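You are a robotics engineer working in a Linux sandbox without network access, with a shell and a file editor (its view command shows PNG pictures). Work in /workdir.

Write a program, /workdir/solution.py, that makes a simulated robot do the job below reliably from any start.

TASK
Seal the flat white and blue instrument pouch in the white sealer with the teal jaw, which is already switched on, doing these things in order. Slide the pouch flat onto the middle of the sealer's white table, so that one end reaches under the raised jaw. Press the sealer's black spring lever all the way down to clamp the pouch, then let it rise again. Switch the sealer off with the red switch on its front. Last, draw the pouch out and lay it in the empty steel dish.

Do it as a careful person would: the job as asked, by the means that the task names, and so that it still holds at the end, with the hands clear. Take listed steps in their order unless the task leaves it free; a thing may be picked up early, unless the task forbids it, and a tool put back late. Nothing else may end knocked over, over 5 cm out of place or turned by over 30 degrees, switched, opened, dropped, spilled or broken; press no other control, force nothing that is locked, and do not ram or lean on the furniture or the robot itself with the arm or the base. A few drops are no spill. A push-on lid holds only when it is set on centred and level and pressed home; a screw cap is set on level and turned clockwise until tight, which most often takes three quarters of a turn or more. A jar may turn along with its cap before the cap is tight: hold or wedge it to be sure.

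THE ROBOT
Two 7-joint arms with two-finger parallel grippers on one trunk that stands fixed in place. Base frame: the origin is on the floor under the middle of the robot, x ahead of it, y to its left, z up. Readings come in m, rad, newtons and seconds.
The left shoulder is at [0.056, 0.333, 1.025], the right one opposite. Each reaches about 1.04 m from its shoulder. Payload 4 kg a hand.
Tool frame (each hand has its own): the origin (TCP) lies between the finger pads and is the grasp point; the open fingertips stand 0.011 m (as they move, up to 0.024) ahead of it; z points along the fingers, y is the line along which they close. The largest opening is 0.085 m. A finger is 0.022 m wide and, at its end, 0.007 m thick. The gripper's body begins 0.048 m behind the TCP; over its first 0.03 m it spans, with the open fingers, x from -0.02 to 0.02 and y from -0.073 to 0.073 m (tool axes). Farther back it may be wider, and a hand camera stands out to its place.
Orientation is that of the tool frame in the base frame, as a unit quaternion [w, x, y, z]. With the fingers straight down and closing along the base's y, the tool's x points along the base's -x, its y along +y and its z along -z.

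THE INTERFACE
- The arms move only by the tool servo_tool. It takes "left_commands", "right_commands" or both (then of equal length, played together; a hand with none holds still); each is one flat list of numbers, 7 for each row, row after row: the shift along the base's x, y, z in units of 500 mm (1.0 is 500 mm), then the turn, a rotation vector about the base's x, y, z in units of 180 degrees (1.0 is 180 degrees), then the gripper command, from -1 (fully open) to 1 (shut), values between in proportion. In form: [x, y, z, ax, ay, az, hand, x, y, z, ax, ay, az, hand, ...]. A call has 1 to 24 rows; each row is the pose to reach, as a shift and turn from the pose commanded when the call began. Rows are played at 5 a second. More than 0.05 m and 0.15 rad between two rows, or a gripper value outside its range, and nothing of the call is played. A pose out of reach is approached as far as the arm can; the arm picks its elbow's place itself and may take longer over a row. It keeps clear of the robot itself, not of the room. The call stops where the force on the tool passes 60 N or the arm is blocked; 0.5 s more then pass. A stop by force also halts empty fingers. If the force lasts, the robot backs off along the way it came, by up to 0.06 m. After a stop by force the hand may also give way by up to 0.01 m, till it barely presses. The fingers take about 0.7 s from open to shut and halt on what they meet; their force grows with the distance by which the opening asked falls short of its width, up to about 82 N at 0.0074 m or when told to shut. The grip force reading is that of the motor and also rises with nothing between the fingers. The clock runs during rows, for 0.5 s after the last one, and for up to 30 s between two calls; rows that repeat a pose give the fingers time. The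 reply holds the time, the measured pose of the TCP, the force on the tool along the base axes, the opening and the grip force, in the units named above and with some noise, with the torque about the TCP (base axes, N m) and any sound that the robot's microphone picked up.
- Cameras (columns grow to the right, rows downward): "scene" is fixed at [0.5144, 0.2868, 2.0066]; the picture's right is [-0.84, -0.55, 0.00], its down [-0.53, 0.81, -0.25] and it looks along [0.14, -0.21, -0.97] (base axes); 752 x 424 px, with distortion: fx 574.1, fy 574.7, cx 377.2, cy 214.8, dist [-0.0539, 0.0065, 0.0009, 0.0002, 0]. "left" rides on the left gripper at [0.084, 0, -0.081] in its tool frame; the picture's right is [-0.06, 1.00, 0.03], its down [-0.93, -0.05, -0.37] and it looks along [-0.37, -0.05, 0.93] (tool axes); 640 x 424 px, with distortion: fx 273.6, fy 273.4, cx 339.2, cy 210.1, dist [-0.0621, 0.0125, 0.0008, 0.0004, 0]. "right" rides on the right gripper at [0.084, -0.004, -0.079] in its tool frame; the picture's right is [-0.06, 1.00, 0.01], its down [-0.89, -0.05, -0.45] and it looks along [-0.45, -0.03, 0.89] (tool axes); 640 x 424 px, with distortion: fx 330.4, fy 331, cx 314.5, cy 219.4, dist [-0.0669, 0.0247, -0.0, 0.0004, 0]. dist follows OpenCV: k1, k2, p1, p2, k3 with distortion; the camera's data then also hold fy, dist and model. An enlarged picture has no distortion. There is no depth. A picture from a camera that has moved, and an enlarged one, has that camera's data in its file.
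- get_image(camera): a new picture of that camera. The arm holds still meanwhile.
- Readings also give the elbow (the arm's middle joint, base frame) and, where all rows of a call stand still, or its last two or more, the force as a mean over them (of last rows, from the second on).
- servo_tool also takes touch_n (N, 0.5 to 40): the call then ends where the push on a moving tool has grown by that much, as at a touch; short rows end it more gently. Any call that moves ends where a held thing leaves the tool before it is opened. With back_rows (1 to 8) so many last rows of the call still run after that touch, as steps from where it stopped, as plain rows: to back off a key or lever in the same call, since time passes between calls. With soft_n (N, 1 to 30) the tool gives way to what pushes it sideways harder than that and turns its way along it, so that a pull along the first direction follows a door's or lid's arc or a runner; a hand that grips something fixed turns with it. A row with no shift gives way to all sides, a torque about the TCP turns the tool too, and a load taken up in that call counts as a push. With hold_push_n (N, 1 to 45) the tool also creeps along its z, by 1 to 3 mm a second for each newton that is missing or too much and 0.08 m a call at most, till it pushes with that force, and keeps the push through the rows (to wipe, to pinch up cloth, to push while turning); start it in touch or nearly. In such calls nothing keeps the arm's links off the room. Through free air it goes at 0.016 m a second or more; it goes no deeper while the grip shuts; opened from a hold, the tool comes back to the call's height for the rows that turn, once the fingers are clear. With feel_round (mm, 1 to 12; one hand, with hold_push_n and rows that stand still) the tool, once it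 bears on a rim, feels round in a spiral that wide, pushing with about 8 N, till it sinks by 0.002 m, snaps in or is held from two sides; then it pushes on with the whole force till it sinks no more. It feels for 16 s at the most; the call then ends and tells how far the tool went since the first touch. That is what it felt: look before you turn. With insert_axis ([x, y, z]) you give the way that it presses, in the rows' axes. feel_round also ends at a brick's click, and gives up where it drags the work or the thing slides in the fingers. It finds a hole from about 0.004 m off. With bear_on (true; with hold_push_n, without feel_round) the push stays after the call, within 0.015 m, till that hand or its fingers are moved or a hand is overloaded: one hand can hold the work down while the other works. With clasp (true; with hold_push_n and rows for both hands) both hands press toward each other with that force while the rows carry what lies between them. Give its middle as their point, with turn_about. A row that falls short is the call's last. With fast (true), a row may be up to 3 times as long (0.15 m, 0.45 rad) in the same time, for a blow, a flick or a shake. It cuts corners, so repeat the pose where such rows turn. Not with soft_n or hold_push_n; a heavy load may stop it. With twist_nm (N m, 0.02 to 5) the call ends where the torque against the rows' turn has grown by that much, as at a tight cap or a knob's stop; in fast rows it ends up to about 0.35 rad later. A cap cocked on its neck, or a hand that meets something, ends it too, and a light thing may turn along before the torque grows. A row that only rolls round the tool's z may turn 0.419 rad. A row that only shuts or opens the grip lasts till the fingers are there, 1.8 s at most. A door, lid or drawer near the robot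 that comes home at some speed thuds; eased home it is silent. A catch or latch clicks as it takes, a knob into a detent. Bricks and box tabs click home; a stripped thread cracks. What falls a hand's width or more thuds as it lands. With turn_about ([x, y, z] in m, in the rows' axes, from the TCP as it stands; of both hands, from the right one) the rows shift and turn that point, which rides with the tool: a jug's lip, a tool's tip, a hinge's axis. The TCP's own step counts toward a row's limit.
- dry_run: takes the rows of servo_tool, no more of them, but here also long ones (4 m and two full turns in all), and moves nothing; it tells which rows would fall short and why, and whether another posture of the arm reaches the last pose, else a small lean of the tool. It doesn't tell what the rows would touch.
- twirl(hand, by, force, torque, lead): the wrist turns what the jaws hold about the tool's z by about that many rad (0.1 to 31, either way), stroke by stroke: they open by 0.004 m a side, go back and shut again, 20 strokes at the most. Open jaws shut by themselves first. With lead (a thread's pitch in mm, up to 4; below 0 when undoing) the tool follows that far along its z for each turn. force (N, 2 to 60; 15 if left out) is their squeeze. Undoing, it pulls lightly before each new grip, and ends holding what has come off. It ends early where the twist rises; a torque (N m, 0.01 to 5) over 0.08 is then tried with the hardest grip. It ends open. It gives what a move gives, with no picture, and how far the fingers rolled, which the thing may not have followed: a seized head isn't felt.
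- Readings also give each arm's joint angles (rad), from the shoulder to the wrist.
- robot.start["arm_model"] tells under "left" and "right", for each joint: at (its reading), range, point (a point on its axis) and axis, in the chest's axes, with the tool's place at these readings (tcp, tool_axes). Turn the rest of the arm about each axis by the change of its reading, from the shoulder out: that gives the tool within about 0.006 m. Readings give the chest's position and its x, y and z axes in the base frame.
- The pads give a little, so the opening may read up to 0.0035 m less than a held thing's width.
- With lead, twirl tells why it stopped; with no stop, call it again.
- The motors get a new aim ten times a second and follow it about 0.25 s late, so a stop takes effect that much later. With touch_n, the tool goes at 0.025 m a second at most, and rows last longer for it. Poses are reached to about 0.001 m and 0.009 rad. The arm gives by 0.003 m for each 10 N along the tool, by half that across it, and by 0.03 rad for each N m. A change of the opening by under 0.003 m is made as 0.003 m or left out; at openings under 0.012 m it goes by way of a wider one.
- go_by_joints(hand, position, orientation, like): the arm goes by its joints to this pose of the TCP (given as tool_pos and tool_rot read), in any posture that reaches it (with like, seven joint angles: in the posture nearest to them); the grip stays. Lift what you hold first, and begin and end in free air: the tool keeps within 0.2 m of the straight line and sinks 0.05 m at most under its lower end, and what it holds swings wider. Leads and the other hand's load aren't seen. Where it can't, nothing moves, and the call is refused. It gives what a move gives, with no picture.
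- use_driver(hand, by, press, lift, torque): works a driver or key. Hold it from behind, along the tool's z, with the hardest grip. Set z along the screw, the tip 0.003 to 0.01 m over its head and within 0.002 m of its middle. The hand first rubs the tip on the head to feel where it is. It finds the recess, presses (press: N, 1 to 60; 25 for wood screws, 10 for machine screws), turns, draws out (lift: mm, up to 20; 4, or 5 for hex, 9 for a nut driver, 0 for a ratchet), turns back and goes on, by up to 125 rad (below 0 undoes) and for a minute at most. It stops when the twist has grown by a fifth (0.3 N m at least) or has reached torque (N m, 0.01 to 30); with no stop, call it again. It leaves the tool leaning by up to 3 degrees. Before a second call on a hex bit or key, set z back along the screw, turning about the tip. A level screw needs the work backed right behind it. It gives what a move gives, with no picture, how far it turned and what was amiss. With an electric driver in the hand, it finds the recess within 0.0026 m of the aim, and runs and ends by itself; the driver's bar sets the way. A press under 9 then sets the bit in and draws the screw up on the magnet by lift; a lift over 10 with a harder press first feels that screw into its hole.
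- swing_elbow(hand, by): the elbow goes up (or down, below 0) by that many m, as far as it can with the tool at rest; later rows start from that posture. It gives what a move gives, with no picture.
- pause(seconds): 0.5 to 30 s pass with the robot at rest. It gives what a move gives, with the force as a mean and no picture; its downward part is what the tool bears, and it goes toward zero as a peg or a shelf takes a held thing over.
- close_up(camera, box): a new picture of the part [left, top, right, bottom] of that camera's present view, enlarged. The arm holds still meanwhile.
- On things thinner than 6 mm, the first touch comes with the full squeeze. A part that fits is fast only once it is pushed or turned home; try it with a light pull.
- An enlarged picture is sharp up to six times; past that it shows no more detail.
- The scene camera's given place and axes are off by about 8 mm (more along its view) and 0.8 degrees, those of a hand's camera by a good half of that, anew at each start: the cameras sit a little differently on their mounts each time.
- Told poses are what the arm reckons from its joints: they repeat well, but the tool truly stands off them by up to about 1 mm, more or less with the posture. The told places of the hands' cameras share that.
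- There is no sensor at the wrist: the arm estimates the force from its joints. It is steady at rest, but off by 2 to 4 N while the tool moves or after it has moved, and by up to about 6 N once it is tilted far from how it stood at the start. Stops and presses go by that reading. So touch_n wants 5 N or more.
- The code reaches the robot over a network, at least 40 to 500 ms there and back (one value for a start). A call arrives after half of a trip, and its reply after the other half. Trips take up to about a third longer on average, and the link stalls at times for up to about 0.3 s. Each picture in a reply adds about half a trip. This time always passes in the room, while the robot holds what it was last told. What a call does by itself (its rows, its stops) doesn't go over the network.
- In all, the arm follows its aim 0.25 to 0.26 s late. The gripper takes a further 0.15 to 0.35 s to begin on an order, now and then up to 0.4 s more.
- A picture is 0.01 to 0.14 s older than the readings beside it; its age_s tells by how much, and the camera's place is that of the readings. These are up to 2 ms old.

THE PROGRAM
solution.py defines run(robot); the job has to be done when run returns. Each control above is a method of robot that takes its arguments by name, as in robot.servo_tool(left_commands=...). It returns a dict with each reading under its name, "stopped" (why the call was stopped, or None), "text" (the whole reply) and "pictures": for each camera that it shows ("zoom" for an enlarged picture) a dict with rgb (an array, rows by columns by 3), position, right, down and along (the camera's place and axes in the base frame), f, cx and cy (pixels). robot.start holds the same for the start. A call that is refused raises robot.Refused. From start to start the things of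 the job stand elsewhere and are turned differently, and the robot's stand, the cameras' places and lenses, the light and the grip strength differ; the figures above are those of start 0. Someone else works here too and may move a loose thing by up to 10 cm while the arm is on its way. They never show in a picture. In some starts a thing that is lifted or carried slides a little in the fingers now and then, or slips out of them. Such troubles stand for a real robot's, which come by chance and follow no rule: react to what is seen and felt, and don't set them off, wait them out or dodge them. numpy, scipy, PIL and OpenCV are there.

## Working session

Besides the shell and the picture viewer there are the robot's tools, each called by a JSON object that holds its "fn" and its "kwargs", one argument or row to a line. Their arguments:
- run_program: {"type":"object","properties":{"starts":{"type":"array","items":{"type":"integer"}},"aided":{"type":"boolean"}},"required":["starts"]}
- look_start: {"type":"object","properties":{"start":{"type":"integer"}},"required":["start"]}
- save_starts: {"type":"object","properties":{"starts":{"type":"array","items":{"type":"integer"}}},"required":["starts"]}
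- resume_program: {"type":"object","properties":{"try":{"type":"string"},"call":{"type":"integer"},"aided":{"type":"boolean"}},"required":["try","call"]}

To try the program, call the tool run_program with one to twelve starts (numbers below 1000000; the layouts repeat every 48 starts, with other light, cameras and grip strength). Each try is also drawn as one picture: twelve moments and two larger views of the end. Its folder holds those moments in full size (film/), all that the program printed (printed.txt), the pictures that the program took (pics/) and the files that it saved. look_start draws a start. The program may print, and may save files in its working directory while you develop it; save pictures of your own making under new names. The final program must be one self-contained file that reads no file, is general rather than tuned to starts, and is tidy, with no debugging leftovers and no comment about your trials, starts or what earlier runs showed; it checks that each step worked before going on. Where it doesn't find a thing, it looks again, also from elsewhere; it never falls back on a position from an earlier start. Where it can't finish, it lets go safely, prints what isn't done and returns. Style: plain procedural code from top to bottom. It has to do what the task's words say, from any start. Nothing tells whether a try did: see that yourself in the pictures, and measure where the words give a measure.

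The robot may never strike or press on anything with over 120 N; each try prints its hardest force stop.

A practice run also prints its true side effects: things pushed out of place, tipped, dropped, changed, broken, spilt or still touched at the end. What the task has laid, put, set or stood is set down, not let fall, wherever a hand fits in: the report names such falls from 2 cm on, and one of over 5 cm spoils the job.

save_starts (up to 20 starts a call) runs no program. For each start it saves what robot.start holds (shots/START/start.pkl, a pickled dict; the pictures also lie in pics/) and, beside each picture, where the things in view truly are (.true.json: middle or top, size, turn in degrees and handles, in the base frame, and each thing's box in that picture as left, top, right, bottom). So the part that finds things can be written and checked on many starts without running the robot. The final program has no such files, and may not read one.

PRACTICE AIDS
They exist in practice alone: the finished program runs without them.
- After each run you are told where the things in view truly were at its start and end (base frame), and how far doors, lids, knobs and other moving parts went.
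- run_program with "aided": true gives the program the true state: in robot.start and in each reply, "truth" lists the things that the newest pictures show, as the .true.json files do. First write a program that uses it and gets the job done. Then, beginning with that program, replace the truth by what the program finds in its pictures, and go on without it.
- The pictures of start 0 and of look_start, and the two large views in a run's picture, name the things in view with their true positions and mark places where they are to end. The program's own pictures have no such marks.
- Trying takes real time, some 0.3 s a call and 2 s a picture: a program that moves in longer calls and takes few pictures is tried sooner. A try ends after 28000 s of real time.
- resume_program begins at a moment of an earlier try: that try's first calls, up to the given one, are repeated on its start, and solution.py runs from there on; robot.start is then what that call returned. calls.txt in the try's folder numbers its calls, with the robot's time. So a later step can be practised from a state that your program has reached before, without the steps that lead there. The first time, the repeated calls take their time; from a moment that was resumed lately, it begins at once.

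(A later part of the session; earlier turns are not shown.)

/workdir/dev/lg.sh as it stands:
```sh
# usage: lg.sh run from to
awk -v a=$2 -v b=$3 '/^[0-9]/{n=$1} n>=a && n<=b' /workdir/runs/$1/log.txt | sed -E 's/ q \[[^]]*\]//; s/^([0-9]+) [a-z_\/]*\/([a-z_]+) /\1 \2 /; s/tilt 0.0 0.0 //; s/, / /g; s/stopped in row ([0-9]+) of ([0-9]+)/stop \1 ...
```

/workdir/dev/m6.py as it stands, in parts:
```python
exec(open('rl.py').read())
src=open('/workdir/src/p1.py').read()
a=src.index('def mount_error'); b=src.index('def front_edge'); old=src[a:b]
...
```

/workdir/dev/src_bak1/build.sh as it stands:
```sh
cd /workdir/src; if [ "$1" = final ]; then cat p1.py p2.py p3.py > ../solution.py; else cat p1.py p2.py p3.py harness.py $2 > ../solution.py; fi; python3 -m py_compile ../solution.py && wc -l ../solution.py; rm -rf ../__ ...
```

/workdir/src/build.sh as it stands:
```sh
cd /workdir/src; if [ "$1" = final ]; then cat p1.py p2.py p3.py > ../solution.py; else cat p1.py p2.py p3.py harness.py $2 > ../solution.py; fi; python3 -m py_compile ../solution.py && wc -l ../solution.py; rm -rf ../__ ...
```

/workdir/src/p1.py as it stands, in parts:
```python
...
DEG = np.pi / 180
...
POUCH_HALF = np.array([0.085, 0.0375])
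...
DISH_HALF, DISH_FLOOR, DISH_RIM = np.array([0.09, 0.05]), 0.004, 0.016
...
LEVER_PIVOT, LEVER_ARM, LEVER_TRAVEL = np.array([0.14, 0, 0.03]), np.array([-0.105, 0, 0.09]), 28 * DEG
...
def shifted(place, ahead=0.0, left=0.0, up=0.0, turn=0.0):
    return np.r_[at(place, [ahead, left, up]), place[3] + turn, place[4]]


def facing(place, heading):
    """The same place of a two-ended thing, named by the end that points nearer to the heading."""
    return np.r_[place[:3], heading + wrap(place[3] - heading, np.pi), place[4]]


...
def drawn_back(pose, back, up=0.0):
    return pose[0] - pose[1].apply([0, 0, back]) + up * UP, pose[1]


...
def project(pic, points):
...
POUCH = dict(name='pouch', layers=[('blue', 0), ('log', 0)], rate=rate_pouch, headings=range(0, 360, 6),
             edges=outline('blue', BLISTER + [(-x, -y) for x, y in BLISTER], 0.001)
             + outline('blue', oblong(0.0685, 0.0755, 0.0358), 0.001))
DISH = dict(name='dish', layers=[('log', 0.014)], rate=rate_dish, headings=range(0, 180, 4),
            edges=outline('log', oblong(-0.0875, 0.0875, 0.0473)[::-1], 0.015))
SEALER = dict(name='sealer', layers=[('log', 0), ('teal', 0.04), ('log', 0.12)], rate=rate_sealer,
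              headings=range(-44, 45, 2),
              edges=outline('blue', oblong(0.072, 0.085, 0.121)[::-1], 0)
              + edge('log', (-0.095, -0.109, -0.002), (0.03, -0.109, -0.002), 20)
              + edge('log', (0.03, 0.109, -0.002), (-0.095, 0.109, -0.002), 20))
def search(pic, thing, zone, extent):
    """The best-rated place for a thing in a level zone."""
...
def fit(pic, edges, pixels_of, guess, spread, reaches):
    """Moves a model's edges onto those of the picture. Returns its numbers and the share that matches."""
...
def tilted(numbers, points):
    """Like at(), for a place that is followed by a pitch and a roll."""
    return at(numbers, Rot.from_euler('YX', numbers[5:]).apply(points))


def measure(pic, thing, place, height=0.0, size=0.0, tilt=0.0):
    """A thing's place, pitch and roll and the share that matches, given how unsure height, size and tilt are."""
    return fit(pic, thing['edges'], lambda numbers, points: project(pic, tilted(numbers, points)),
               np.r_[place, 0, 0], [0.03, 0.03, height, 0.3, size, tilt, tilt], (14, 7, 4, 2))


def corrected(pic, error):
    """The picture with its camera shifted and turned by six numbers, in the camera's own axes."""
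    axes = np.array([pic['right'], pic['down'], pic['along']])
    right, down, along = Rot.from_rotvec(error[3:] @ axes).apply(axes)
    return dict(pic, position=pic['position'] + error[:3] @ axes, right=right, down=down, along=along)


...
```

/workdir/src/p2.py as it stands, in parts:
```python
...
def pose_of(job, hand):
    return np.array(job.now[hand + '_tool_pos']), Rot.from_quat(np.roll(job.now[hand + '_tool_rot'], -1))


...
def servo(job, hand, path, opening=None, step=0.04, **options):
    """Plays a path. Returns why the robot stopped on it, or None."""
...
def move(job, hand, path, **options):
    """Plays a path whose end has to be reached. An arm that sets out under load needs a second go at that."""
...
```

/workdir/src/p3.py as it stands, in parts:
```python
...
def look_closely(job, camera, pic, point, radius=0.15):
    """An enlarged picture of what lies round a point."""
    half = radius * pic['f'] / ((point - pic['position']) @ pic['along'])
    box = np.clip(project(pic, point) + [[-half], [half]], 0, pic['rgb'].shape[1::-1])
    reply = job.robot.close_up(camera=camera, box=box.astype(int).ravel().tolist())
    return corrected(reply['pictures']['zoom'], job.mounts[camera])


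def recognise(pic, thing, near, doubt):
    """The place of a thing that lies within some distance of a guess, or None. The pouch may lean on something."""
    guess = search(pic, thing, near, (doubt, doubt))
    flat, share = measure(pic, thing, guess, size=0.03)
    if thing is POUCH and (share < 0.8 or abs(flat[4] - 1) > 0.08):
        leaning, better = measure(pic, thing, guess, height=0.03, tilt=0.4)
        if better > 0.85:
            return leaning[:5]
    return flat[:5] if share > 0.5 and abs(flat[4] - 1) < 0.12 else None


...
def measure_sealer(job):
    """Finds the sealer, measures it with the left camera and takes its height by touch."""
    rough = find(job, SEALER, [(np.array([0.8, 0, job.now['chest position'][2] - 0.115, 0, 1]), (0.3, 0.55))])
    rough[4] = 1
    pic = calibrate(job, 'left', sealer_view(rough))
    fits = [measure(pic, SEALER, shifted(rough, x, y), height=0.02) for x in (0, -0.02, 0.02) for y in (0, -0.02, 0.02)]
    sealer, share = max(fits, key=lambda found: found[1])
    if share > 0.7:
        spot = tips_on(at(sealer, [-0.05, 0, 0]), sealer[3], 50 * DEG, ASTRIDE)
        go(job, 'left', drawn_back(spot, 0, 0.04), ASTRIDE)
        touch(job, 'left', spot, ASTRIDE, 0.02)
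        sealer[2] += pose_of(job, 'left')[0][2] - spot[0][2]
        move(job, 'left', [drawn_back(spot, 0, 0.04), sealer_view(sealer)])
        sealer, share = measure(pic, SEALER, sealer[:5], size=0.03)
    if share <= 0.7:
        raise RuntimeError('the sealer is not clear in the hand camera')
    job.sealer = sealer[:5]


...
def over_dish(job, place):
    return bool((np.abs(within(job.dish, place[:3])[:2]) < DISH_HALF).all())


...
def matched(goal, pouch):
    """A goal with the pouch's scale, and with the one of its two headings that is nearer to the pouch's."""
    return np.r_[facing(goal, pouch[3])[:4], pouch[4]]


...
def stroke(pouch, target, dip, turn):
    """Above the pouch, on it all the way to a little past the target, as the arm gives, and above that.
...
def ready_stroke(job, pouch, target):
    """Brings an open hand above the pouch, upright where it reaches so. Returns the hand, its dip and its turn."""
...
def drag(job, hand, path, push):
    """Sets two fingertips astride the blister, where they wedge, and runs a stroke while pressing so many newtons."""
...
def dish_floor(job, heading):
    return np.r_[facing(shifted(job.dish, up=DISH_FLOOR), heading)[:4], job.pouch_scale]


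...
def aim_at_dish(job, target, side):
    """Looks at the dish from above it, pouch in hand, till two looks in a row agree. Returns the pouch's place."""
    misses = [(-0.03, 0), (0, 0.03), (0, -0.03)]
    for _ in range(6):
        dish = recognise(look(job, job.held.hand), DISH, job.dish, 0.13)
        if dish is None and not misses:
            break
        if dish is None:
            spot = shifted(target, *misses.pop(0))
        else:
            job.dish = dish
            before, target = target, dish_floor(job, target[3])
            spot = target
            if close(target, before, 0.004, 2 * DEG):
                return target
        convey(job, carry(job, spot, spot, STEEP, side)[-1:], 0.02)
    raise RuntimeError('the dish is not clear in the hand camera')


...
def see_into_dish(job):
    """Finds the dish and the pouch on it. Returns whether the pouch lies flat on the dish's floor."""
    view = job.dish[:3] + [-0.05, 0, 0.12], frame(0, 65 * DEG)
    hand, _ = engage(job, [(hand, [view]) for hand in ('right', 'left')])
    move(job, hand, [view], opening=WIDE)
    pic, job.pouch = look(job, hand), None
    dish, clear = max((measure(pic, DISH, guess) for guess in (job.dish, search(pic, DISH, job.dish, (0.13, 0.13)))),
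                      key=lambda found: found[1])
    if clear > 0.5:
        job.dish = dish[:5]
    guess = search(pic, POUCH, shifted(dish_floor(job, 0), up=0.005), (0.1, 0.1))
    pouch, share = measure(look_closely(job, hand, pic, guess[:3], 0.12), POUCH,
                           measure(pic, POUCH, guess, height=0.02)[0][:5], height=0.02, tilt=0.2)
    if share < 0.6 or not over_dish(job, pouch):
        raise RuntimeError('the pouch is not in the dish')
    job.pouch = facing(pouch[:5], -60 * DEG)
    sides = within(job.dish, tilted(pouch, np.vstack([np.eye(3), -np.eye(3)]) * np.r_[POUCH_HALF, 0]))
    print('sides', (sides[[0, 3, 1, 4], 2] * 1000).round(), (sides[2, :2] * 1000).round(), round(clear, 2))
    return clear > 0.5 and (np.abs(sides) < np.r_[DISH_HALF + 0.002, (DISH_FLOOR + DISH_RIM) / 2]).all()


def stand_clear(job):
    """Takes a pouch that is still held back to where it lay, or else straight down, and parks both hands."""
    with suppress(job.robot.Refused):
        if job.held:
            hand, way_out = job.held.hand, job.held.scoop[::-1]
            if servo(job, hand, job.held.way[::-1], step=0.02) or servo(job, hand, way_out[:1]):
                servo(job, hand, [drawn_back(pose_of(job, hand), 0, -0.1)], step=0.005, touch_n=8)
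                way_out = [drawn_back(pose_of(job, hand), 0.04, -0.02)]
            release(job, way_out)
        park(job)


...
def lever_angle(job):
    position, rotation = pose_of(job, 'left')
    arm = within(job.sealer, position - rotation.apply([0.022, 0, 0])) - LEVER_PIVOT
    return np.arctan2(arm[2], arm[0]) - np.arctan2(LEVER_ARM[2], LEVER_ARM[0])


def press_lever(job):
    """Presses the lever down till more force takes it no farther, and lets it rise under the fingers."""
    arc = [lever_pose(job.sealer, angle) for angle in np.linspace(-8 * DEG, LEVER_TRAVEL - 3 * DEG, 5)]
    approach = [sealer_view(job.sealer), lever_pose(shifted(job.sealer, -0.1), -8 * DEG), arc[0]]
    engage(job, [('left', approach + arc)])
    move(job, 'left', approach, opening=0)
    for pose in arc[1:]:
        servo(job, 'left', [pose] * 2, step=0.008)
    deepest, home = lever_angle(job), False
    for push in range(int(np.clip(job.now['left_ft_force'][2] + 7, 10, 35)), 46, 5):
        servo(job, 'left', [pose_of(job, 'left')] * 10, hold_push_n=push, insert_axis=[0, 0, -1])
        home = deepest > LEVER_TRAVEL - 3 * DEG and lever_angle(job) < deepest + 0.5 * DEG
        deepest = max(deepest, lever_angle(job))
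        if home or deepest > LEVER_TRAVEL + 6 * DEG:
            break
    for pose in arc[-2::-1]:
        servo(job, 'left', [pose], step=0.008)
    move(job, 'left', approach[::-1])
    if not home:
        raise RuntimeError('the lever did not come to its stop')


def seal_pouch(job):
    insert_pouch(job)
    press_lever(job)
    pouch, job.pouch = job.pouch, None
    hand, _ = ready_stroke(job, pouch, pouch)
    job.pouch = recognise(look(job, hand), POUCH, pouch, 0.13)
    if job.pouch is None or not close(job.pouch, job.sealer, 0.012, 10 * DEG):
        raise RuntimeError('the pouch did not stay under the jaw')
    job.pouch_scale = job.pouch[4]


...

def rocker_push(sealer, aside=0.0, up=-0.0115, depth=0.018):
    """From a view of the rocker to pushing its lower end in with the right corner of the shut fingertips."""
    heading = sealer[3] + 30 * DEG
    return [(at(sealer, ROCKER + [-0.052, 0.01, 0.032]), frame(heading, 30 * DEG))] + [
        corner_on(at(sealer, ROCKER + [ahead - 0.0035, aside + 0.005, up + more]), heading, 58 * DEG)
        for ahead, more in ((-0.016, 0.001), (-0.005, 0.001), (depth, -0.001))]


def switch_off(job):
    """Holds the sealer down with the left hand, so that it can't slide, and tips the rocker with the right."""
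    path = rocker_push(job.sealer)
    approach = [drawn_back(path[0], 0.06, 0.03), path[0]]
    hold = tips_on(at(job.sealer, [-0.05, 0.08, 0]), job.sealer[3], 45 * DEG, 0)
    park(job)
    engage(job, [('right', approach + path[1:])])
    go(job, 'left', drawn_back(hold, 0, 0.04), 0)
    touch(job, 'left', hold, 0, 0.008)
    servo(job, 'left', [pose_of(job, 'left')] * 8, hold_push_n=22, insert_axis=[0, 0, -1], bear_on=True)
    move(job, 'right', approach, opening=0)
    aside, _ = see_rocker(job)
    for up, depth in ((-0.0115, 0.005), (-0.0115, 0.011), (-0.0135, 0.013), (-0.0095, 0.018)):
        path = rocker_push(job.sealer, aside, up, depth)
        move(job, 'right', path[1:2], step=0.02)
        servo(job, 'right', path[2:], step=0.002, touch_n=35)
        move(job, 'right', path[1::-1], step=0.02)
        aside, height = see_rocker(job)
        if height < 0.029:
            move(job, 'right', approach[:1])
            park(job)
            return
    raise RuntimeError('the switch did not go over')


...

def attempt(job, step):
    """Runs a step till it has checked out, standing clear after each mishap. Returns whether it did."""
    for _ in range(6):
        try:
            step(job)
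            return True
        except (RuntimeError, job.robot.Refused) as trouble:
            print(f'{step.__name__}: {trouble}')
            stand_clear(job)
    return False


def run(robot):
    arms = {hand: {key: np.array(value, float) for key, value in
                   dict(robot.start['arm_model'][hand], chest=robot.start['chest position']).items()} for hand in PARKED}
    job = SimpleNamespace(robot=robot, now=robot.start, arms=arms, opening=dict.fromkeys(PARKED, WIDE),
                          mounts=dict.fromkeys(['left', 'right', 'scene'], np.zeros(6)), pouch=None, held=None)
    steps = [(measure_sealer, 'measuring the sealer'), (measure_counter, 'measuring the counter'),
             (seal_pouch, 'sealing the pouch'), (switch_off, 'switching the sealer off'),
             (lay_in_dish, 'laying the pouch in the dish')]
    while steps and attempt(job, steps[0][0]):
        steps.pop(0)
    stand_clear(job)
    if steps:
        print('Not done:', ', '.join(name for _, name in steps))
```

```bash
cd /workdir && python3 - <<'EOF'
p=open('src/p1.py').read()
i=p.index('def measure('); j=p.index('def corrected')
p=p[:i]+'''def measure(pic, thing, place, height=0.0, size=0.0, tilt=0.0):
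    """A thing's place, pitch and roll and the share that matches, given how unsure height, size and tilt are."""
    return clearest(fit(pic, thing['edges'], lambda numbers, points: project(pic, tilted(numbers, points)),
                        np.r_[place, 0, 0], [0.03, 0.03, height, 0.3, size, tilt, tilt], reaches)
                    for reaches in ((14, 7, 4, 2), (6, 4, 2)))


def clearest(fits):
    return max(fits, key=lambda found: found[1])


'''+p[j:]
open('src/p1.py','w').write(p)

p=open('src/p3.py').read()
p=p.replace("guess = search(pic, thing, near, (doubt, doubt))","guess = search(pic, thing, np.r_[near[:4], 1], (doubt, doubt))")
p=p.replace('''    fits = [measure(pic, SEALER, shifted(rough, x, y), height=0.02) for x in (0, -0.02, 0.02) for y in (0, -0.02, 0.02)]
    sealer, share = max(fits, key=lambda found: found[1])
''','''    sealer, share = clearest(measure(pic, SEALER, shifted(rough, x, y), height=0.02)
                             for x in (0, -0.02, 0.02) for y in (0, -0.02, 0.02))
''')
i=p.index("    dish, clear = max("); j=p.index("def stand_clear")
p=p[:i]+'''    dish, share = clearest(measure(pic, DISH, guess) for guess in (job.dish, search(pic, DISH, job.dish, (0.13, 0.13))))
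    if share > 0.7:
        job.dish = dish[:5]
    guess = search(pic, POUCH, shifted(dish_floor(job, 0), up=0.005), (0.1, 0.1))
    pouch, share = measure(look_closely(job, hand, pic, guess[:3], 0.12), POUCH,
                           measure(pic, POUCH, guess, height=0.02)[0][:5], height=0.02, tilt=0.2)
    if share < 0.6 or not over_dish(job, pouch):
        raise RuntimeError('the pouch is not in the dish')
    job.pouch = facing(pouch[:5], -60 * DEG)
    sides = tilted(pouch, np.vstack([np.eye(3), -np.eye(3)]) * np.r_[POUCH_HALF, 0])
    return sides[:, 2].max() < job.dish[2] + DISH_RIM - 0.005


'''+p[j:]
i=p.index("    deepest, home = lever_angle"); j=p.index("def seal_pouch")
p=p[:i]+'''    deepest, home = lever_angle(job), False
    for push in range(int(np.clip(job.now['left_ft_force'][2] + 7, 10, 35)), 46, 5):
        stopped = servo(job, 'left', [pose_of(job, 'left')] * 10, hold_push_n=push, insert_axis=[0, 0, -1])
        angle = lever_angle(job)
        home = home or (not stopped and LEVER_TRAVEL - 3 * DEG < angle < deepest + 0.5 * DEG)
        if home or angle > LEVER_TRAVEL + 6 * DEG:
            break
        deepest, home = max(deepest, angle), 'thud' in job.now['text']
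    for pose in arc[-2::-1]:
        servo(job, 'left', [pose], step=0.008)
    move(job, 'left', approach[::-1])
    if not home:
        raise RuntimeError('the lever did not come to its stop')


'''+p[j:]
p=p.replace('''"""Presses the lever down till more force takes it no farther, and lets it rise under the fingers."""''','''"""Presses the lever down till it has thudded or more force takes it no farther, and eases it up again."""''')
p=p.replace('''    servo(job, 'left', [pose_of(job, 'left')] * 8, hold_push_n=22, insert_axis=[0, 0, -1], bear_on=True)
''','''    servo(job, 'left', [drawn_back(pose_of(job, 'left'), 0.005, -0.005)] * 8,
          hold_push_n=22, insert_axis=[0, 0, -1], bear_on=True)
''')
p=p.replace("((-0.0115, 0.005), (-0.0115, 0.011), (-0.0135, 0.013), (-0.0095, 0.018))","((-0.0115, 0.007), (-0.0115, 0.013), (-0.0135, 0.015), (-0.0095, 0.02))").replace("depth=0.018)","depth=0.02)").replace("height < 0.029","height < 0.031")
i=p.index("    for _ in range(6):\n        if see_into_dish"); j=p.index("def attempt")
p=p[:i]+'''    while not see_into_dish(job):
        if not job.nudges_left:
            raise RuntimeError("the pouch still rests on the dish's rim")
        job.nudges_left -= 1
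        target = matched(np.r_[job.dish[:2], job.pouch[2], job.dish[3:]], job.pouch)
        hand, style = ready_stroke(job, job.pouch, target)
        drag(job, hand, stroke(job.pouch, target, *style), 4)


'''+p[j:]
p=p.replace("""mounts=dict.fromkeys(['left', 'right', 'scene'], np.zeros(6)), pouch=None, held=None)""","""mounts=dict.fromkeys(['left', 'right', 'scene'], np.zeros(6)),
                          pouch=None, held=None, nudges_left=3)""")
open('src/p3.py','w').write(p)
EOF
sh src/build.sh
cat > dev/res.py <<'EOF'
import sys,glob,re
for d in sorted(glob.glob(f'/workdir/runs/{sys.argv[1]}*'),key=lambda s:int(s.split('start')[1])):
    L=open(d+'/log.txt').read().split('\n'); print('==',d[14:],L[-2][:30])
    print('  rocker',[re.sub(r'\s+',' ',l.split('ROCKER')[1]).split('] [')[0] for l in L if 'ROCKER' in l])
    print('  lever',[re.search(r'F (\[.*?\])',l).group(1).split()[-1][:-1]+('T' if 'thud' in l else '')+('B' if 'blocked' in l else '') for l in L if 'press_lever ser' in l][4:-4],
          'strokes',sum('slide/drag ser' in l for l in L)//2,'nudges',sum('lay_in_dish/drag ser' in l for l in L)//2,'refused',sum('REFUSED' in l for l in L),'dry',sum('DRY' in l for l in L),
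          'mount',[l.split()[-1] for l in L if 'MOUNT' in l], 'minshare', min(float(re.search(r'share (\S+)',l).group(1)) for l in L if 'MEASURE pouch' in l))
    m=[l for l in L if 'MEASURE' in l][-4:]
    for l in m[0:1]+m[3:]: print('  ',re.sub(r'\s+',' ',l[10:]))
EOF
grep -o "\"text\".*" runs/027_start21/calls.txt | head -1
```

```text
1060 ../solution.py
```

{"fn": "run_program", "kwargs": {
  "starts": [0,11,12,13,14,20],
  "aided": true
}}

```text
start 0: the program ran to its end; ended at 429 s after 215 calls; force stops 0; side effects: none; picture: runs/028_start0/film.png
truly, at the start (base frame, m): instrument pouch middle [0.515, 0.252, 0.864], turned -170.0 degrees; sealer table top [0.842, 0.283, 0.909], turned -88.0 degrees; sealer lever middle [0.903, 0.285, 0.985], turned to -0.0 degrees (shut 0.0, open 28.0); pouch sealer power switch middle [0.736, 0.205, 0.888], turned to 12.0 degrees (shut -12.0, open 12.0); instrument dish middle [0.586, -0.22, 0.867], turned 100.0 degrees; autoclave start button middle [0.57, 0.562, 1.029], slid to -0.0 (shut 0.0, open 0.003); autoclave power switch middle [0.565, 0.612, 1.029], turned to -12.0 degrees (shut -12.0, open 12.0); autoclave vent valve middle [0.561, 0.586, 0.944], turned to 0.0 degrees (shut 0.0, open 90.0)
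truly, at the end (base frame, m): instrument pouch middle [0.583, -0.22, 0.868], turned -169.0 degrees; sealer table top [0.842, 0.283, 0.909], turned -88.0 degrees; sealer lever middle [0.903, 0.285, 0.985], turned to -0.0 degrees (shut 0.0, open 28.0); pouch sealer power switch middle [0.736, 0.205, 0.887], turned to -12.0 degrees (shut -12.0, open 12.0); instrument dish middle [0.586, -0.22, 0.867], turned 100.0 degrees; sponge middle [0.687, -0.355, 0.876]
truly, parts that move: sealer lever turns from 0 (shut) to 28 (open) degrees: -0 at the start, -0 to 27.4 on the way, -0 at the end; pouch sealer power switch turns from -12 (shut) to 12 (open) degrees: 12 at the start, -12 to 12 on the way, -12 at the end; autoclave start button slides from 0 (shut) to 3 (open) mm: -0 at the start, -0 to -0 on the way, -0 at the end; autoclave power switch turns from -12 (shut) to 12 (open) degrees: -12 at the start, -12 to -12 on the way, -12 at the end; autoclave vent valve turns from 0 (shut) to 90 (open) degrees: 0 at the start, 0 to 0 on the way, 0 at the end; cleaning drawer slides from 0 (shut) to 450 (open) mm: 0 at the start, 0 to 0 on the way, 0 at the end; ultrasonic bath lid turns from 0 (shut) to 100 (open) degrees: -0 at the start, -0 to -0 on the way, -0 at the end; glove drawer slides from 0 (shut) to 450 (open) mm: 0 at the start, 0 to 0 on the way, 0 at the end

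start 11: the program ran to its end; ended at 421 s after 205 calls; force stops 0; side effects: none; picture: runs/028_start11/film.png
truly, at the start (base frame, m): instrument pouch middle [0.657, 0.262, 0.87], turned 2.0 degrees; sealer table top [0.827, 0.158, 0.916], turned -88.0 degrees; sealer lever middle [0.888, 0.16, 0.991], turned to -0.0 degrees (shut 0.0, open 28.0); pouch sealer power switch middle [0.721, 0.08, 0.894], turned to 12.0 degrees (shut -12.0, open 12.0); instrument dish middle [0.59, -0.066, 0.874], turned 13.0 degrees; autoclave power switch middle [0.574, 0.545, 1.035], turned to -12.0 degrees (shut -12.0, open 12.0); autoclave start button middle [0.576, 0.495, 1.036], slid to -0.0 (shut 0.0, open 0.003); autoclave door middle [0.583, 0.721, 1.007], turned to 0.0 degrees (shut 0.0, open 105.0); autoclave vent valve middle [0.569, 0.52, 0.951], turned to 0.0 degrees (shut 0.0, open 90.0)
truly, at the end (base frame, m): instrument pouch middle [0.598, -0.066, 0.874], turned 103.0 degrees; sealer table top [0.827, 0.158, 0.916], turned -88.0 degrees; sealer lever middle [0.888, 0.16, 0.991], turned to -0.0 degrees (shut 0.0, open 28.0); pouch sealer power switch middle [0.721, 0.08, 0.893], turned to -12.0 degrees (shut -12.0, open 12.0); instrument dish middle [0.595, -0.065, 0.874], turned 13.0 degrees; sponge middle [0.626, -0.395, 0.882]; autoclave vent valve middle [0.569, 0.52, 0.951], turned to 0.0 degrees (shut 0.0, open 90.0); autoclave door middle [0.583, 0.721, 1.007], turned to 0.0 degrees (shut 0.0, open 105.0)
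truly, parts that move: sealer lever turns from 0 (shut) to 28 (open) degrees: -0 at the start, -0 to 22.9 on the way, -0 at the end; pouch sealer power switch turns from -12 (shut) to 12 (open) degrees: 12 at the start, -12 to 12 on the way, -12 at the end; autoclave power switch turns from -12 (shut) to 12 (open) degrees: -12 at the start, -12 to -12 on the way, -12 at the end; autoclave start button slides from 0 (shut) to 3 (open) mm: -0 at the start, -0 to -0 on the way, -0 at the end; autoclave door turns from 0 (shut) to 105 (open) degrees: 0 at the start, 0 to 0 on the way, 0 at the end; autoclave vent valve turns from 0 (shut) to 90 (open) degrees: 0 at the start, 0 to 0 on the way, 0 at the end; cleaning drawer slides from 0 (shut) to 450 (open) mm: 0 at the start, 0 to 0 on the way, 0 at the end; ultrasonic bath lid turns from 0 (shut) to 100 (open) degrees: -0 at the start, -0 to -0 on the way, -0 at the end

start 12: the program ran to its end; ended at 464 s after 205 calls; force stops 0; side effects: none; picture: runs/028_start12/film.png
truly, at the start (base frame, m): instrument pouch middle [0.672, 0.288, 0.873], turned -154.0 degrees; sealer table top [0.882, 0.05, 0.918], turned -97.0 degrees; sealer lever middle [0.943, 0.043, 0.993], turned to -0.0 degrees (shut 0.0, open 28.0); pouch sealer power switch middle [0.766, -0.012, 0.896], turned to 12.0 degrees (shut -12.0, open 12.0); instrument dish middle [0.627, -0.274, 0.876], turned -116.0 degrees; autoclave power switch middle [0.689, 0.47, 1.038], turned to -12.0 degrees (shut -12.0, open 12.0); autoclave start button middle [0.684, 0.421, 1.038], slid to -0.0 (shut 0.0, open 0.003)
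truly, at the end (base frame, m): instrument pouch middle [0.629, -0.271, 0.877], turned -26.0 degrees; sealer table top [0.882, 0.05, 0.918], turned -97.0 degrees; sealer lever middle [0.943, 0.043, 0.993], turned to -0.0 degrees (shut 0.0, open 28.0); pouch sealer power switch middle [0.766, -0.012, 0.896], turned to -12.0 degrees (shut -12.0, open 12.0); instrument dish middle [0.627, -0.273, 0.876], turned -116.0 degrees; sponge middle [0.646, -0.476, 0.884]; autoclave vent valve middle [0.681, 0.446, 0.953], turned to 0.0 degrees (shut 0.0, open 90.0)
truly, parts that move: sealer lever turns from 0 (shut) to 28 (open) degrees: -0 at the start, -0 to 27.4 on the way, -0 at the end; pouch sealer power switch turns from -12 (shut) to 12 (open) degrees: 12 at the start, -12 to 12 on the way, -12 at the end; autoclave power switch turns from -12 (shut) to 12 (open) degrees: -12 at the start, -12 to -12 on the way, -12 at the end; autoclave start button slides from 0 (shut) to 3 (open) mm: -0 at the start, -0 to -0 on the way, -0 at the end; autoclave vent valve turns from 0 (shut) to 90 (open) degrees: 0 at the start, 0 to 0 on the way, 0 at the end; cleaning drawer slides from 0 (shut) to 450 (open) mm: 0 at the start, 0 to 0 on the way, 0 at the end; ultrasonic bath lid turns from 0 (shut) to 100 (open) degrees: -0 at the start, -0 to -0 on the way, -0 at the end; ultrasonic bath start button slides from 0 (shut) to 3 (open) mm: -0 at the start, -0 to -0 on the way, -0 at the end

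start 13: the program ran to its end; ended at 382 s after 215 calls; force stops 0; side effects: none; picture: runs/028_start13/film.png
truly, at the start (base frame, m): instrument pouch middle [0.674, 0.346, 0.858], turned -41.0 degrees; sealer table top [0.872, 0.232, 0.904], turned -88.0 degrees; sealer lever middle [0.933, 0.234, 0.979], turned to -0.0 degrees (shut 0.0, open 28.0); pouch sealer power switch middle [0.767, 0.153, 0.882], turned to 12.0 degrees (shut -12.0, open 12.0); instrument dish middle [0.692, -0.153, 0.862], turned -128.0 degrees; autoclave vent valve middle [0.614, 0.593, 0.939], turned to 0.0 degrees (shut 0.0, open 90.0); autoclave door middle [0.628, 0.794, 0.995], turned to 0.0 degrees (shut 0.0, open 105.0)
truly, at the end (base frame, m): instrument pouch middle [0.862, 0.233, 0.908], turned -88.0 degrees; sealer table top [0.854, 0.232, 0.904], turned -88.0 degrees; sealer lever middle [0.915, 0.234, 0.979], turned to -0.0 degrees (shut 0.0, open 28.0); pouch sealer power switch middle [0.748, 0.154, 0.882], turned to 12.0 degrees (shut -12.0, open 12.0); instrument dish middle [0.692, -0.153, 0.862], turned -128.0 degrees; autoclave vent valve middle [0.614, 0.593, 0.939], turned to 0.0 degrees (shut 0.0, open 90.0)
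truly, parts that move: sealer lever turns from 0 (shut) to 28 (open) degrees: -0 at the start, -0 to 20.2 on the way, -0 at the end; pouch sealer power switch turns from -12 (shut) to 12 (open) degrees: 12 at the start, 12 to 12 on the way, 12 at the end; autoclave vent valve turns from 0 (shut) to 90 (open) degrees: 0 at the start, 0 to 0 on the way, 0 at the end; autoclave door turns from 0 (shut) to 105 (open) degrees: 0 at the start, 0 to 0 on the way, 0 at the end; cleaning drawer slides from 0 (shut) to 450 (open) mm: 0 at the start, 0 to 0 on the way, 0 at the end; ultrasonic bath lid turns from 0 (shut) to 100 (open) degrees: -0 at the start, -0 to -0 on the way, -0 at the end; ultrasonic bath start button slides from 0 (shut) to 3 (open) mm: -0 at the start, -0 to -0 on the way, -0 at the end; glove drawer slides from 0 (shut) to 450 (open) mm: 0 at the start, 0 to 0 on the way, 0 at the end
seal_pouch: the lever did not come to its stop
seal_pouch: the lever did not come to its stop
seal_pouch: the lever did not come to its stop
seal_pouch: the lever did not come to its stop
seal_pouch: no arm reaches there
seal_pouch: no arm reaches there
Not done: sealing the pouch, switching the sealer off, laying the pouch in the dish

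start 14: the program ran to its end; ended at 439 s after 198 calls; force stops 0; side effects: none; picture: runs/028_start14/film.png
truly, at the start (base frame, m): instrument pouch middle [0.504, 0.298, 0.871], turned 29.0 degrees; sealer table top [0.812, 0.254, 0.916], turned -84.0 degrees; sealer lever middle [0.872, 0.261, 0.992], turned to -0.0 degrees (shut 0.0, open 28.0); pouch sealer power switch middle [0.712, 0.168, 0.895], turned to 12.0 degrees (shut -12.0, open 12.0); instrument dish middle [0.568, -0.198, 0.874], turned -136.0 degrees
truly, at the end (base frame, m): instrument pouch middle [0.587, -0.18, 0.875], turned 138.0 degrees; sealer table top [0.812, 0.254, 0.916], turned -84.0 degrees; sealer lever middle [0.872, 0.261, 0.992], turned to -0.0 degrees (shut 0.0, open 28.0); pouch sealer power switch middle [0.712, 0.168, 0.894], turned to -12.0 degrees (shut -12.0, open 12.0); instrument dish middle [0.587, -0.183, 0.874], turned -132.0 degrees; autoclave vent valve middle [0.527, 0.595, 0.951], turned to 0.0 degrees (shut 0.0, open 90.0); sponge middle [0.663, -0.337, 0.883]
truly, parts that move: sealer lever turns from 0 (shut) to 28 (open) degrees: -0 at the start, -0 to 27.4 on the way, -0 at the end; pouch sealer power switch turns from -12 (shut) to 12 (open) degrees: 12 at the start, -12 to 12 on the way, -12 at the end; autoclave start button slides from 0 (shut) to 3 (open) mm: -0 at the start, -0 to -0 on the way, -0 at the end; autoclave power switch turns from -12 (shut) to 12 (open) degrees: -12 at the start, -12 to -12 on the way, -12 at the end; autoclave vent valve turns from 0 (shut) to 90 (open) degrees: 0 at the start, 0 to 0 on the way, 0 at the end; cleaning drawer slides from 0 (shut) to 450 (open) mm: 0 at the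 start, 0 to 0 on the way, 0 at the end; ultrasonic bath lid turns from 0 (shut) to 100 (open) degrees: -0 at the start, -0 to -0 on the way, -0 at the end; ultrasonic bath start button slides from 0 (shut) to 3 (open) mm: -0 at the start, -0 to -0 on the way, -0 at the end

start 20: the program ran to its end; ended at 381 s after 181 calls; force stops 0; side effects: none; picture: runs/028_start20/film.png
truly, at the start (base frame, m): instrument pouch middle [0.532, 0.261, 0.869], turned -120.0 degrees; sealer table top [0.84, 0.257, 0.915], turned -86.0 degrees; sealer lever middle [0.901, 0.261, 0.99], turned to -0.0 degrees (shut 0.0, open 28.0); pouch sealer power switch middle [0.737, 0.175, 0.893], turned to 12.0 degrees (shut -12.0, open 12.0); instrument dish middle [0.722, -0.059, 0.873], turned 105.0 degrees; autoclave start button middle [0.579, 0.586, 1.035], slid to -0.0 (shut 0.0, open 0.003); autoclave power switch middle [0.575, 0.635, 1.035], turned to -12.0 degrees (shut -12.0, open 12.0)
truly, at the end (base frame, m): instrument pouch middle [0.723, -0.061, 0.873], turned -164.0 degrees; sealer table top [0.84, 0.257, 0.915], turned -86.0 degrees; sealer lever middle [0.901, 0.261, 0.99], turned to -0.0 degrees (shut 0.0, open 28.0); pouch sealer power switch middle [0.737, 0.175, 0.893], turned to -12.0 degrees (shut -12.0, open 12.0); instrument dish middle [0.722, -0.059, 0.873], turned 105.0 degrees; autoclave vent valve middle [0.571, 0.61, 0.95], turned to 0.0 degrees (shut 0.0, open 90.0); sponge middle [0.735, -0.321, 0.881]
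truly, parts that move: sealer lever turns from 0 (shut) to 28 (open) degrees: -0 at the start, -0 to 27.4 on the way, -0 at the end; pouch sealer power switch turns from -12 (shut) to 12 (open) degrees: 12 at the start, -12 to 12 on the way, -12 at the end; autoclave start button slides from 0 (shut) to 3 (open) mm: -0 at the start, -0 to -0 on the way, -0 at the end; autoclave power switch turns from -12 (shut) to 12 (open) degrees: -12 at the start, -12 to -12 on the way, -12 at the end; autoclave vent valve turns from 0 (shut) to 90 (open) degrees: 0 at the start, 0 to 0 on the way, 0 at the end; cleaning drawer slides from 0 (shut) to 450 (open) mm: 0 at the start, 0 to 0 on the way, 0 at the end; ultrasonic bath lid turns from 0 (shut) to 100 (open) degrees: -0 at the start, -0 to -0 on the way, -0 at the end; ultrasonic bath start button slides from 0 (shut) to 3 (open) mm: -0 at the start, -0 to -0 on the way, -0 at the end
```

```bash
cd /workdir && python3 dev/res.py 028
```

```text
== 028_start0 cpu 17.242246694000002
  rocker [' [-0.0003 0.0355] 12.0 [0.737, 0.205, 0.887]', ' [-0.0002 0.0355] 12.0 [0.738, 0.205, 0.887]', ' [-0.0002 0.0245] -12.0 [0.738, 0.205, 0.887]']
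  lever ['8.8', '14.4T', '20.4', '6.9'] strokes 10 nudges 0 refused 2 dry 0 mount ['1.00', '1.00'] minshare 0.97
    dish [ 0.5874 -0.2185 0.8595] hd 100.3 sc 0.998 tilt 0.0 0.0 share 0.86 err [1.4 1.5 0.5] 0.3
    pouch [ 0.5836 -0.2194 0.8676] hd -79.7 sc 0.989 tilt -0.9 0.5 share 1.00 err [0.6 0.6 4.6] -0.7
== 028_start11 cpu 14.856494075999999
  rocker [' [-0.001 0.037] 12.0 [0.722, 0.08, 0.894]', ' [-0.0008 0.0375] 12.0 [0.722, 0.08, 0.894]', ' [-0.0009 0.0255] -12.0 [0.722, 0.08, 0.894]']
  lever ['24.9', '30.7', '16.4B', '16.5TB', '14.8'] strokes 9 nudges 0 refused 2 dry 0 mount ['0.97', '1.00'] minshare 0.98
    dish [ 0.5927 -0.0646 0.8657] hd 12.8 sc 1.000 tilt 0.0 0.0 share 0.99 err [-2.3 0.4 -0.3] -0.2
    pouch [ 0.5983 -0.0656 0.8696] hd 192.7 sc 1.004 tilt -0.9 -0.6 share 1.00 err [ 0.3 0.4 -0.4] -0.3
== 028_start12 cpu 15.465869628
  rocker [' [-0.0005 0.0355] 12.0 [0.767, -0.012, 0.896]', ' [-0.0006 0.0245] -12.0 [0.767, -0.012, 0.896]']
  lever ['9.1', '15.1T', '20.8', '5.2'] strokes 9 nudges 0 refused 4 dry 0 mount ['1.00', '1.00'] minshare 0.98
    dish [ 0.6272 -0.2729 0.868 ] hd 64.6 sc 0.993 tilt 0.0 0.0 share 0.97 err [0.2 0.1 0. ] 0.6
    pouch [ 0.6287 -0.2714 0.8722] hd 64.4 sc 1.000 tilt 0.3 0.3 share 1.00 err [-0.3 -0.4 0.2] 0.4
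== 028_start13 cpu 20.17204614
  rocker []
  lever ['26.6', '14.3B', '16.9B', '19.6B', '18.0', '11.3', '5.1', '-0.3', '-1.0', '0.1', '-1.5', '7.5', '15.6', '26.8', '15.1B', '17.3B', '17.8B', '21.4', '17.2', '12.0', '-1.8', '-0.2', '-1.6', '1.4', '6.8', '15.2', '27.3', '16.4B', '17.4B', '20.1B', '24.1', '23.4', '14.8', '-0.1', '-0.4', '-0.1', '-0.7', '6.6', '15.0', '27.7', '15.6B', '16.3B', '21.7B', '26.1'] strokes 7 nudges 0 refused 12 dry 0 mount ['1.00', '0.94'] minshare 0.67
    dish [ 0.7013 -0.173 0.8537] hd 52.3 sc 1.015 tilt 0.0 0.0 share 1.00 err [ 9.3 -20. -0.3] 0.3
    pouch [0.8671 0.2188 0.9106] hd -0.3 sc 1.000 tilt -18.9 13.2 share 0.71 err [ 5.1 -14.2 6.6] -2.3
== 028_start14 cpu 15.085434114
  rocker [' [0.0014 0.036 ] 12.0 [0.714, 0.168, 0.894]', ' [0.0012 0.025 ] -12.0 [0.714, 0.168, 0.894]']
  lever ['7.9', '13.5T', '19.8', '2.8'] strokes 8 nudges 0 refused 0 dry 0 mount ['1.00', '1.00'] minshare 1.0
    dish [ 0.569 -0.2028 0.8667] hd 48.0 sc 0.994 tilt 0.0 0.0 share 0.67 err [-18. -19.8 0.7] 0.0
    pouch [ 0.5871 -0.1809 0.8703] hd 227.8 sc 1.001 tilt -0.8 0.8 share 1.00 err [ 0.1 -0.9 0.3] -0.2
== 028_start20 cpu 15.46338929
  rocker [' [0.0002 0.0365] 12.0 [0.738, 0.175, 0.893]', ' [0.0002 0.025 ] -12.0 [0.738, 0.175, 0.893]']
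  lever ['10.8', '16.2T', '22.1', '5.5'] strokes 6 nudges 0 refused 0 dry 0 mount ['1.00', '1.00'] minshare 1.0
    dish [ 0.7206 -0.0579 0.8655] hd 105.1 sc 0.992 tilt 0.0 0.0 share 0.96 err [-1.4 1.1 0.5] 0.1
    pouch [ 0.722 -0.0594 0.8707] hd -74.7 sc 0.994 tilt -0.4 -0.1 share 1.00 err [-1. 1.6 1.7] -0.7
```

```bash
cd /workdir && for r in 028_start11 028_start13; do echo == $r; grep -h -A2 "press_lever ser" runs/$r/log.txt | grep -v TRUE | sed -E 's/seal_pouch.press_lever ser l//; s/ o 0.0 [0-9.]+//; s/\(left hand\).*blocked.*/BLOCKED/' | tr -d '\n' | sed -E 's/ +/ /g; s/(LEVER [-0-9]+\.[0-9]( ANGLE [-0-9]+\.[0-9])?)/\1\n/g' | head -12; done; grep -n "REFUSED" runs/028_start13/log.txt | cut -c1-120| head -12; n=$(grep -m1 "let_down" runs/028_start14/log.txt | cut -d' ' -f1); sh dev/lg.sh 028_start14 $((n-3)) $((n+12)) 170
```

```text
== 028_start11
117 244.7 [0.8865, 0.1612, 1.0667] F [-0.7, 0.1, -3.2] q [0.1, 0.8, -0.4, 1.1, 1.4, 0.5, -1.3] LEVER -0.0
118 246.2 [0.8716, 0.1602, 1.056] F [0.6, 1.3, -1.5] q [0.1, 0.8, -0.3, 1.2, 1.4, 0.5, -1.4] LEVER -0.0
119 247.8 [0.8648, 0.1601, 1.0472] F [10.1, -0.8, 7.1] q [0.2, 0.8, -0.3, 1.3, 1.5, 0.4, -1.5] LEVER 3.9
120 249.5 [0.8522, 0.1598, 1.0305] F [10.1, 0.2, 14.7] q [0.2, 0.7, -0.2, 1.4, 1.7, 0.4, -1.7] LEVER 12.4
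121 251.2 [0.8432, 0.1595, 1.0131] F [3.2, 1.3, 24.9] q [0.2, 0.7, -0.2, 1.4, 1.7, 0.4, -1.8] LEVER 20.6 ANGLE 20.9
122 254.0 [0.8408, 0.1594, 1.008] F [-5.9, 2.0, 30.7] q [0.2, 0.8, -0.2, 1.4, 1.8, 0.4, -1.9] LEVER 22.9 ANGLE 23.1
123 257.2 [0.8483, 0.1594, 1.0198] F [13.7, -2.0, 16.4] q [0.2, 0.8, -0.2, 1.4, 1.8, 0.4, -1.9] stopped in row 10 BLOCKED LEVER 17.2 ANGLE 17.6
124 260.4 [0.8496, 0.1593, 1.0185] F [13.7, -2.3, 16.5] q [0.2, 0.8, -0.2, 1.4, 2.0, 0.5, -2.1] thud stopped in row 10 BLOCKED LEVER 17.4
--125 261.6 [0.8507, 0.1591, 1.0191] F [13.2, -1.1, 14.8] q [0.2, 0.8, -0.2, 1.4, 1.6, 0.4, -1.7] LEVER 17.0
126 262.9 [0.8588, 0.1591, 1.0324] F [11.1, -1.7, 8.8] q [0.2, 0.8, -0.2, 1.3, 1.5, 0.4, -1.5] LEVER 10.4
127 264.4 [0.8708, 0.1597, 1.0477] F [8.4, -1.2, 3.3] q [0.2, 0.8, -0.3, 1.2, 1.4, 0.5, -1.4] LEVER 2.5
128 265.9 [0.8825, 0.1618, 1.0599] F [-0.6, 0.1, -1.5] q [0.1, 0.8, -0.3, 1.2, 1.3, 0.5, -1.3] LEVER -0.0
== 028_start13
113 233.1 [0.9335, 0.2341, 1.0575] F [-1.7, -2.2, 0.3] q [0.2, 0.8, 0.0, 1.0, 0.6, 0.3, -0.7] LEVER -0.0
114 234.4 [0.9188, 0.233, 1.0421] F [0.0, -0.1, -0.3] q [0.2, 0.8, 0.1, 1.1, 0.6, 0.2, -0.8] LEVER -0.0
115 235.8 [0.9119, 0.2335, 1.0364] F [10.9, 0.2, 5.9] q [0.3, 0.8, 0.2, 1.2, 0.6, 0.1, -0.8] LEVER 3.3
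116 237.3 [0.8997, 0.2327, 1.0201] F [10.0, 1.4, 14.3] q [0.3, 0.8, 0.3, 1.3, 0.6, 0.1, -0.8] LEVER 11.6
117 238.9 [0.8896, 0.2329, 1.0021] F [2.3, 0.2, 26.6] q [0.4, 0.8, 0.4, 1.3, 0.6, -0.0, -0.9] LEVER 20.2 ANGLE 20.6
118 241.9 [0.8963, 0.2324, 1.0142] F [12.1, 0.5, 14.3] q [0.4, 0.8, 0.4, 1.3, 0.5, -0.0, -0.9] stopped in row 10 BLOCKED LEVER 14.0
--119 245.0 [0.9006, 0.232, 1.0103] F [11.8, -0.2, 16.9] q [0.4, 0.8, 0.5, 1.3, 0.5, -0.1, -0.9] stopped in row 10 BLOCKED LEVER 14.1
--120 248.0 [0.8972, 0.2317, 1.006] F [6.8, -0.5, 19.6] q [0.5, 0.9, 0.5, 1.4, 0.4, -0.1, -0.9] stopped in row 10 BLOCKED LEVER 16.1
--121 249.0 [0.8998, 0.2319, 1.0084] F [7.1, -1.8, 18.0] q [0.3, 0.8, 0.3, 1.3, 0.5, 0.0, -0.8] LEVER 14.5
122 250.1 [0.9069, 0.2322, 1.0192] F [11.2, -1.6, 11.3] q [0.3, 0.8, 0.2, 1.2, 0.5, 0.1, -0.8] LEVER 9.0
123 251.5 [0.9176, 0.2328, 1.0339] F [9.2, -3.7, 5.1] q [0.2, 0.8, 0.1, 1.1, 0.5, 0.2, -0.7] LEVER 1.5
124 252.9 [0.9299, 0.2367, 1.0487] F [0.1, -1.4, -0.3] q [0.2, 0.8, 0.1, 1.0, 0.5, 0.3, -0.7] LEVER -0.0
322:199 seal_pouch/insert_pouch/slide/ready_stroke/engage/by_joints go_by_joints REFUSED it found no way there; nothing 
323:199 seal_pouch/insert_pouch/slide/ready_stroke/engage/by_joints go_by_joints REFUSED it found no way there; nothing 
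324:199 seal_pouch/insert_pouch/slide/ready_stroke/engage/by_joints go_by_joints REFUSED it found no way there; nothing 
325:199 seal_pouch/insert_pouch/slide/ready_stroke/engage/by_joints go_by_joints REFUSED it found no way there; nothing 
326:199 seal_pouch/insert_pouch/slide/ready_stroke/engage/by_joints go_by_joints REFUSED it found no way there; nothing 
327:199 seal_pouch/insert_pouch/slide/ready_stroke/engage/by_joints go_by_joints REFUSED it found no way there; nothing 
335:203 seal_pouch/insert_pouch/slide/ready_stroke/engage/by_joints go_by_joints REFUSED it found no way there; nothing 
336:203 seal_pouch/insert_pouch/slide/ready_stroke/engage/by_joints go_by_joints REFUSED it found no way there; nothing 
337:203 seal_pouch/insert_pouch/slide/ready_stroke/engage/by_joints go_by_joints REFUSED it found no way there; nothing 
338:203 seal_pouch/insert_pouch/slide/ready_stroke/engage/by_joints go_by_joints REFUSED it found no way there; nothing 
339:203 seal_pouch/insert_pouch/slide/ready_stroke/engage/by_joints go_by_joints REFUSED it found no way there; nothing 
340:203 seal_pouch/insert_pouch/slide/ready_stroke/engage/by_joints go_by_joints REFUSED it found no way there; nothing 
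181 convey r 398.6 [0.5499 -0.2138 1.0682] F [0.3 0.8 -2.0] o 0.0011 43.1 
 TRUE [0.59 -0.162 0.991] 228.0 52 [0.919 1.064] intool [ 9. 3. 101.]
182 look get_image right P [0.591 -0.162 0.991] 228.0 52 [0.919 1.063] D [0.568 -0.198 0.874] -136.0
 MEASURE dish [ 0.5676 -0.198 0.8667] hd 44.2 sc 0.994 share 1.00 err [-0.4 -0. 0.7] 0.2
184 convey r 401.2 [0.5414 -0.2237 1.0309] F [1.5 2.0 0.5] o 0.0011 43.2 
 TRUE [0.583 -0.172 0.951] 228.0 53 [0.878 1.024] intool [ 8. 3. 103.]
185 let_down r 403.8 [0.5523 -0.2136 1.0148] F [1.5 1.3 -0.4] o 0.0015 43.4 
 TRUE [0.599 -0.155 0.943] 228.0 45 [0.877 1.009] intool [ 9. 14. 102.]
186 grip r 405.8 [0.5519 -0.2136 1.0137] F [2.6 1.5 -1.7] o 0.0239 0.0 
 TRUE [0.596 -0.16 0.937] 223.0 44 [0.87 1.004] intool [ 8. 7. 103.]
187 let_down r 407.2 [0.5521 -0.2137 1.0093] F [-0.3 1.1 -0.4] o 0.046 0.1 
 TRUE [0.594 -0.163 0.93] 225.0 38 [0.87 0.99] intool [ 7. 2. 103.]
188 let_down r 413.1 [0.5062 -0.2572 0.9365] F [1.0 1.0 -1.3] o 0.046 0.0 
 TRUE [0.587 -0.18 0.875] 228.0 0 [0.87 0.879] intool [ -1. 51. 117.]
189 let_down r 414.2 [0.5038 -0.2598 0.942] F [2.4 2.3 -0.9] o 0.046 0.0 
190 let_down r 416.2 [0.4908 -0.2729 1.0353] F [-0.8 2.4 -1.1] o 0.046 0.1 
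191 park r 420.6 [0.3798 -0.3297 1.1306] F [1.6 1.0 -0.2] o 0.046 0.1 
192 by_joints go_ r 431.6 [0.3801 -0.3303 1.13] F [1.0 2.4 -1.2] o 0.046 0.0 
194 see_into_dish r 433.9 [0.5178 -0.1976 0.9867] F [-0.4 -0.3 -1.3] o 0.0847 0.1 
195 look get_image right P [0.587 -0.18 0.875] 228.0 0 [0.87 0.879] D [0.587 -0.183 0.874] -132.0
 MEASURE dish [ 0.569 -0.2028 0.8667] hd 48.0 sc 0.994 share 0.67 err [-18. -19.8 0.7] 0.0
 MEASURE dish [ 0.5858 -0.183 0.8667] hd 48.0 sc 0.994 share 0.91 err [-1.2 -0. 0.7] 0.0
196 look_closely close_up right P [0.587 -0.18 0.875] 228.0 0 [0.87 0.879] D [0.587 -0.183 0.874] -132.0
 MEASURE pouch [ 0.587 -0.181 0.8703] hd 227.9 sc 1.001 share 1.00 err [-0. -1. 0.3] -0.1
 MEASURE pouch [ 0.5871 -0.1809 0.8703] hd 227.8 sc 1.001 tilt -0.8 0.8 share 1.00 err [ 0.1 -0.9 0.3] -0.2
```

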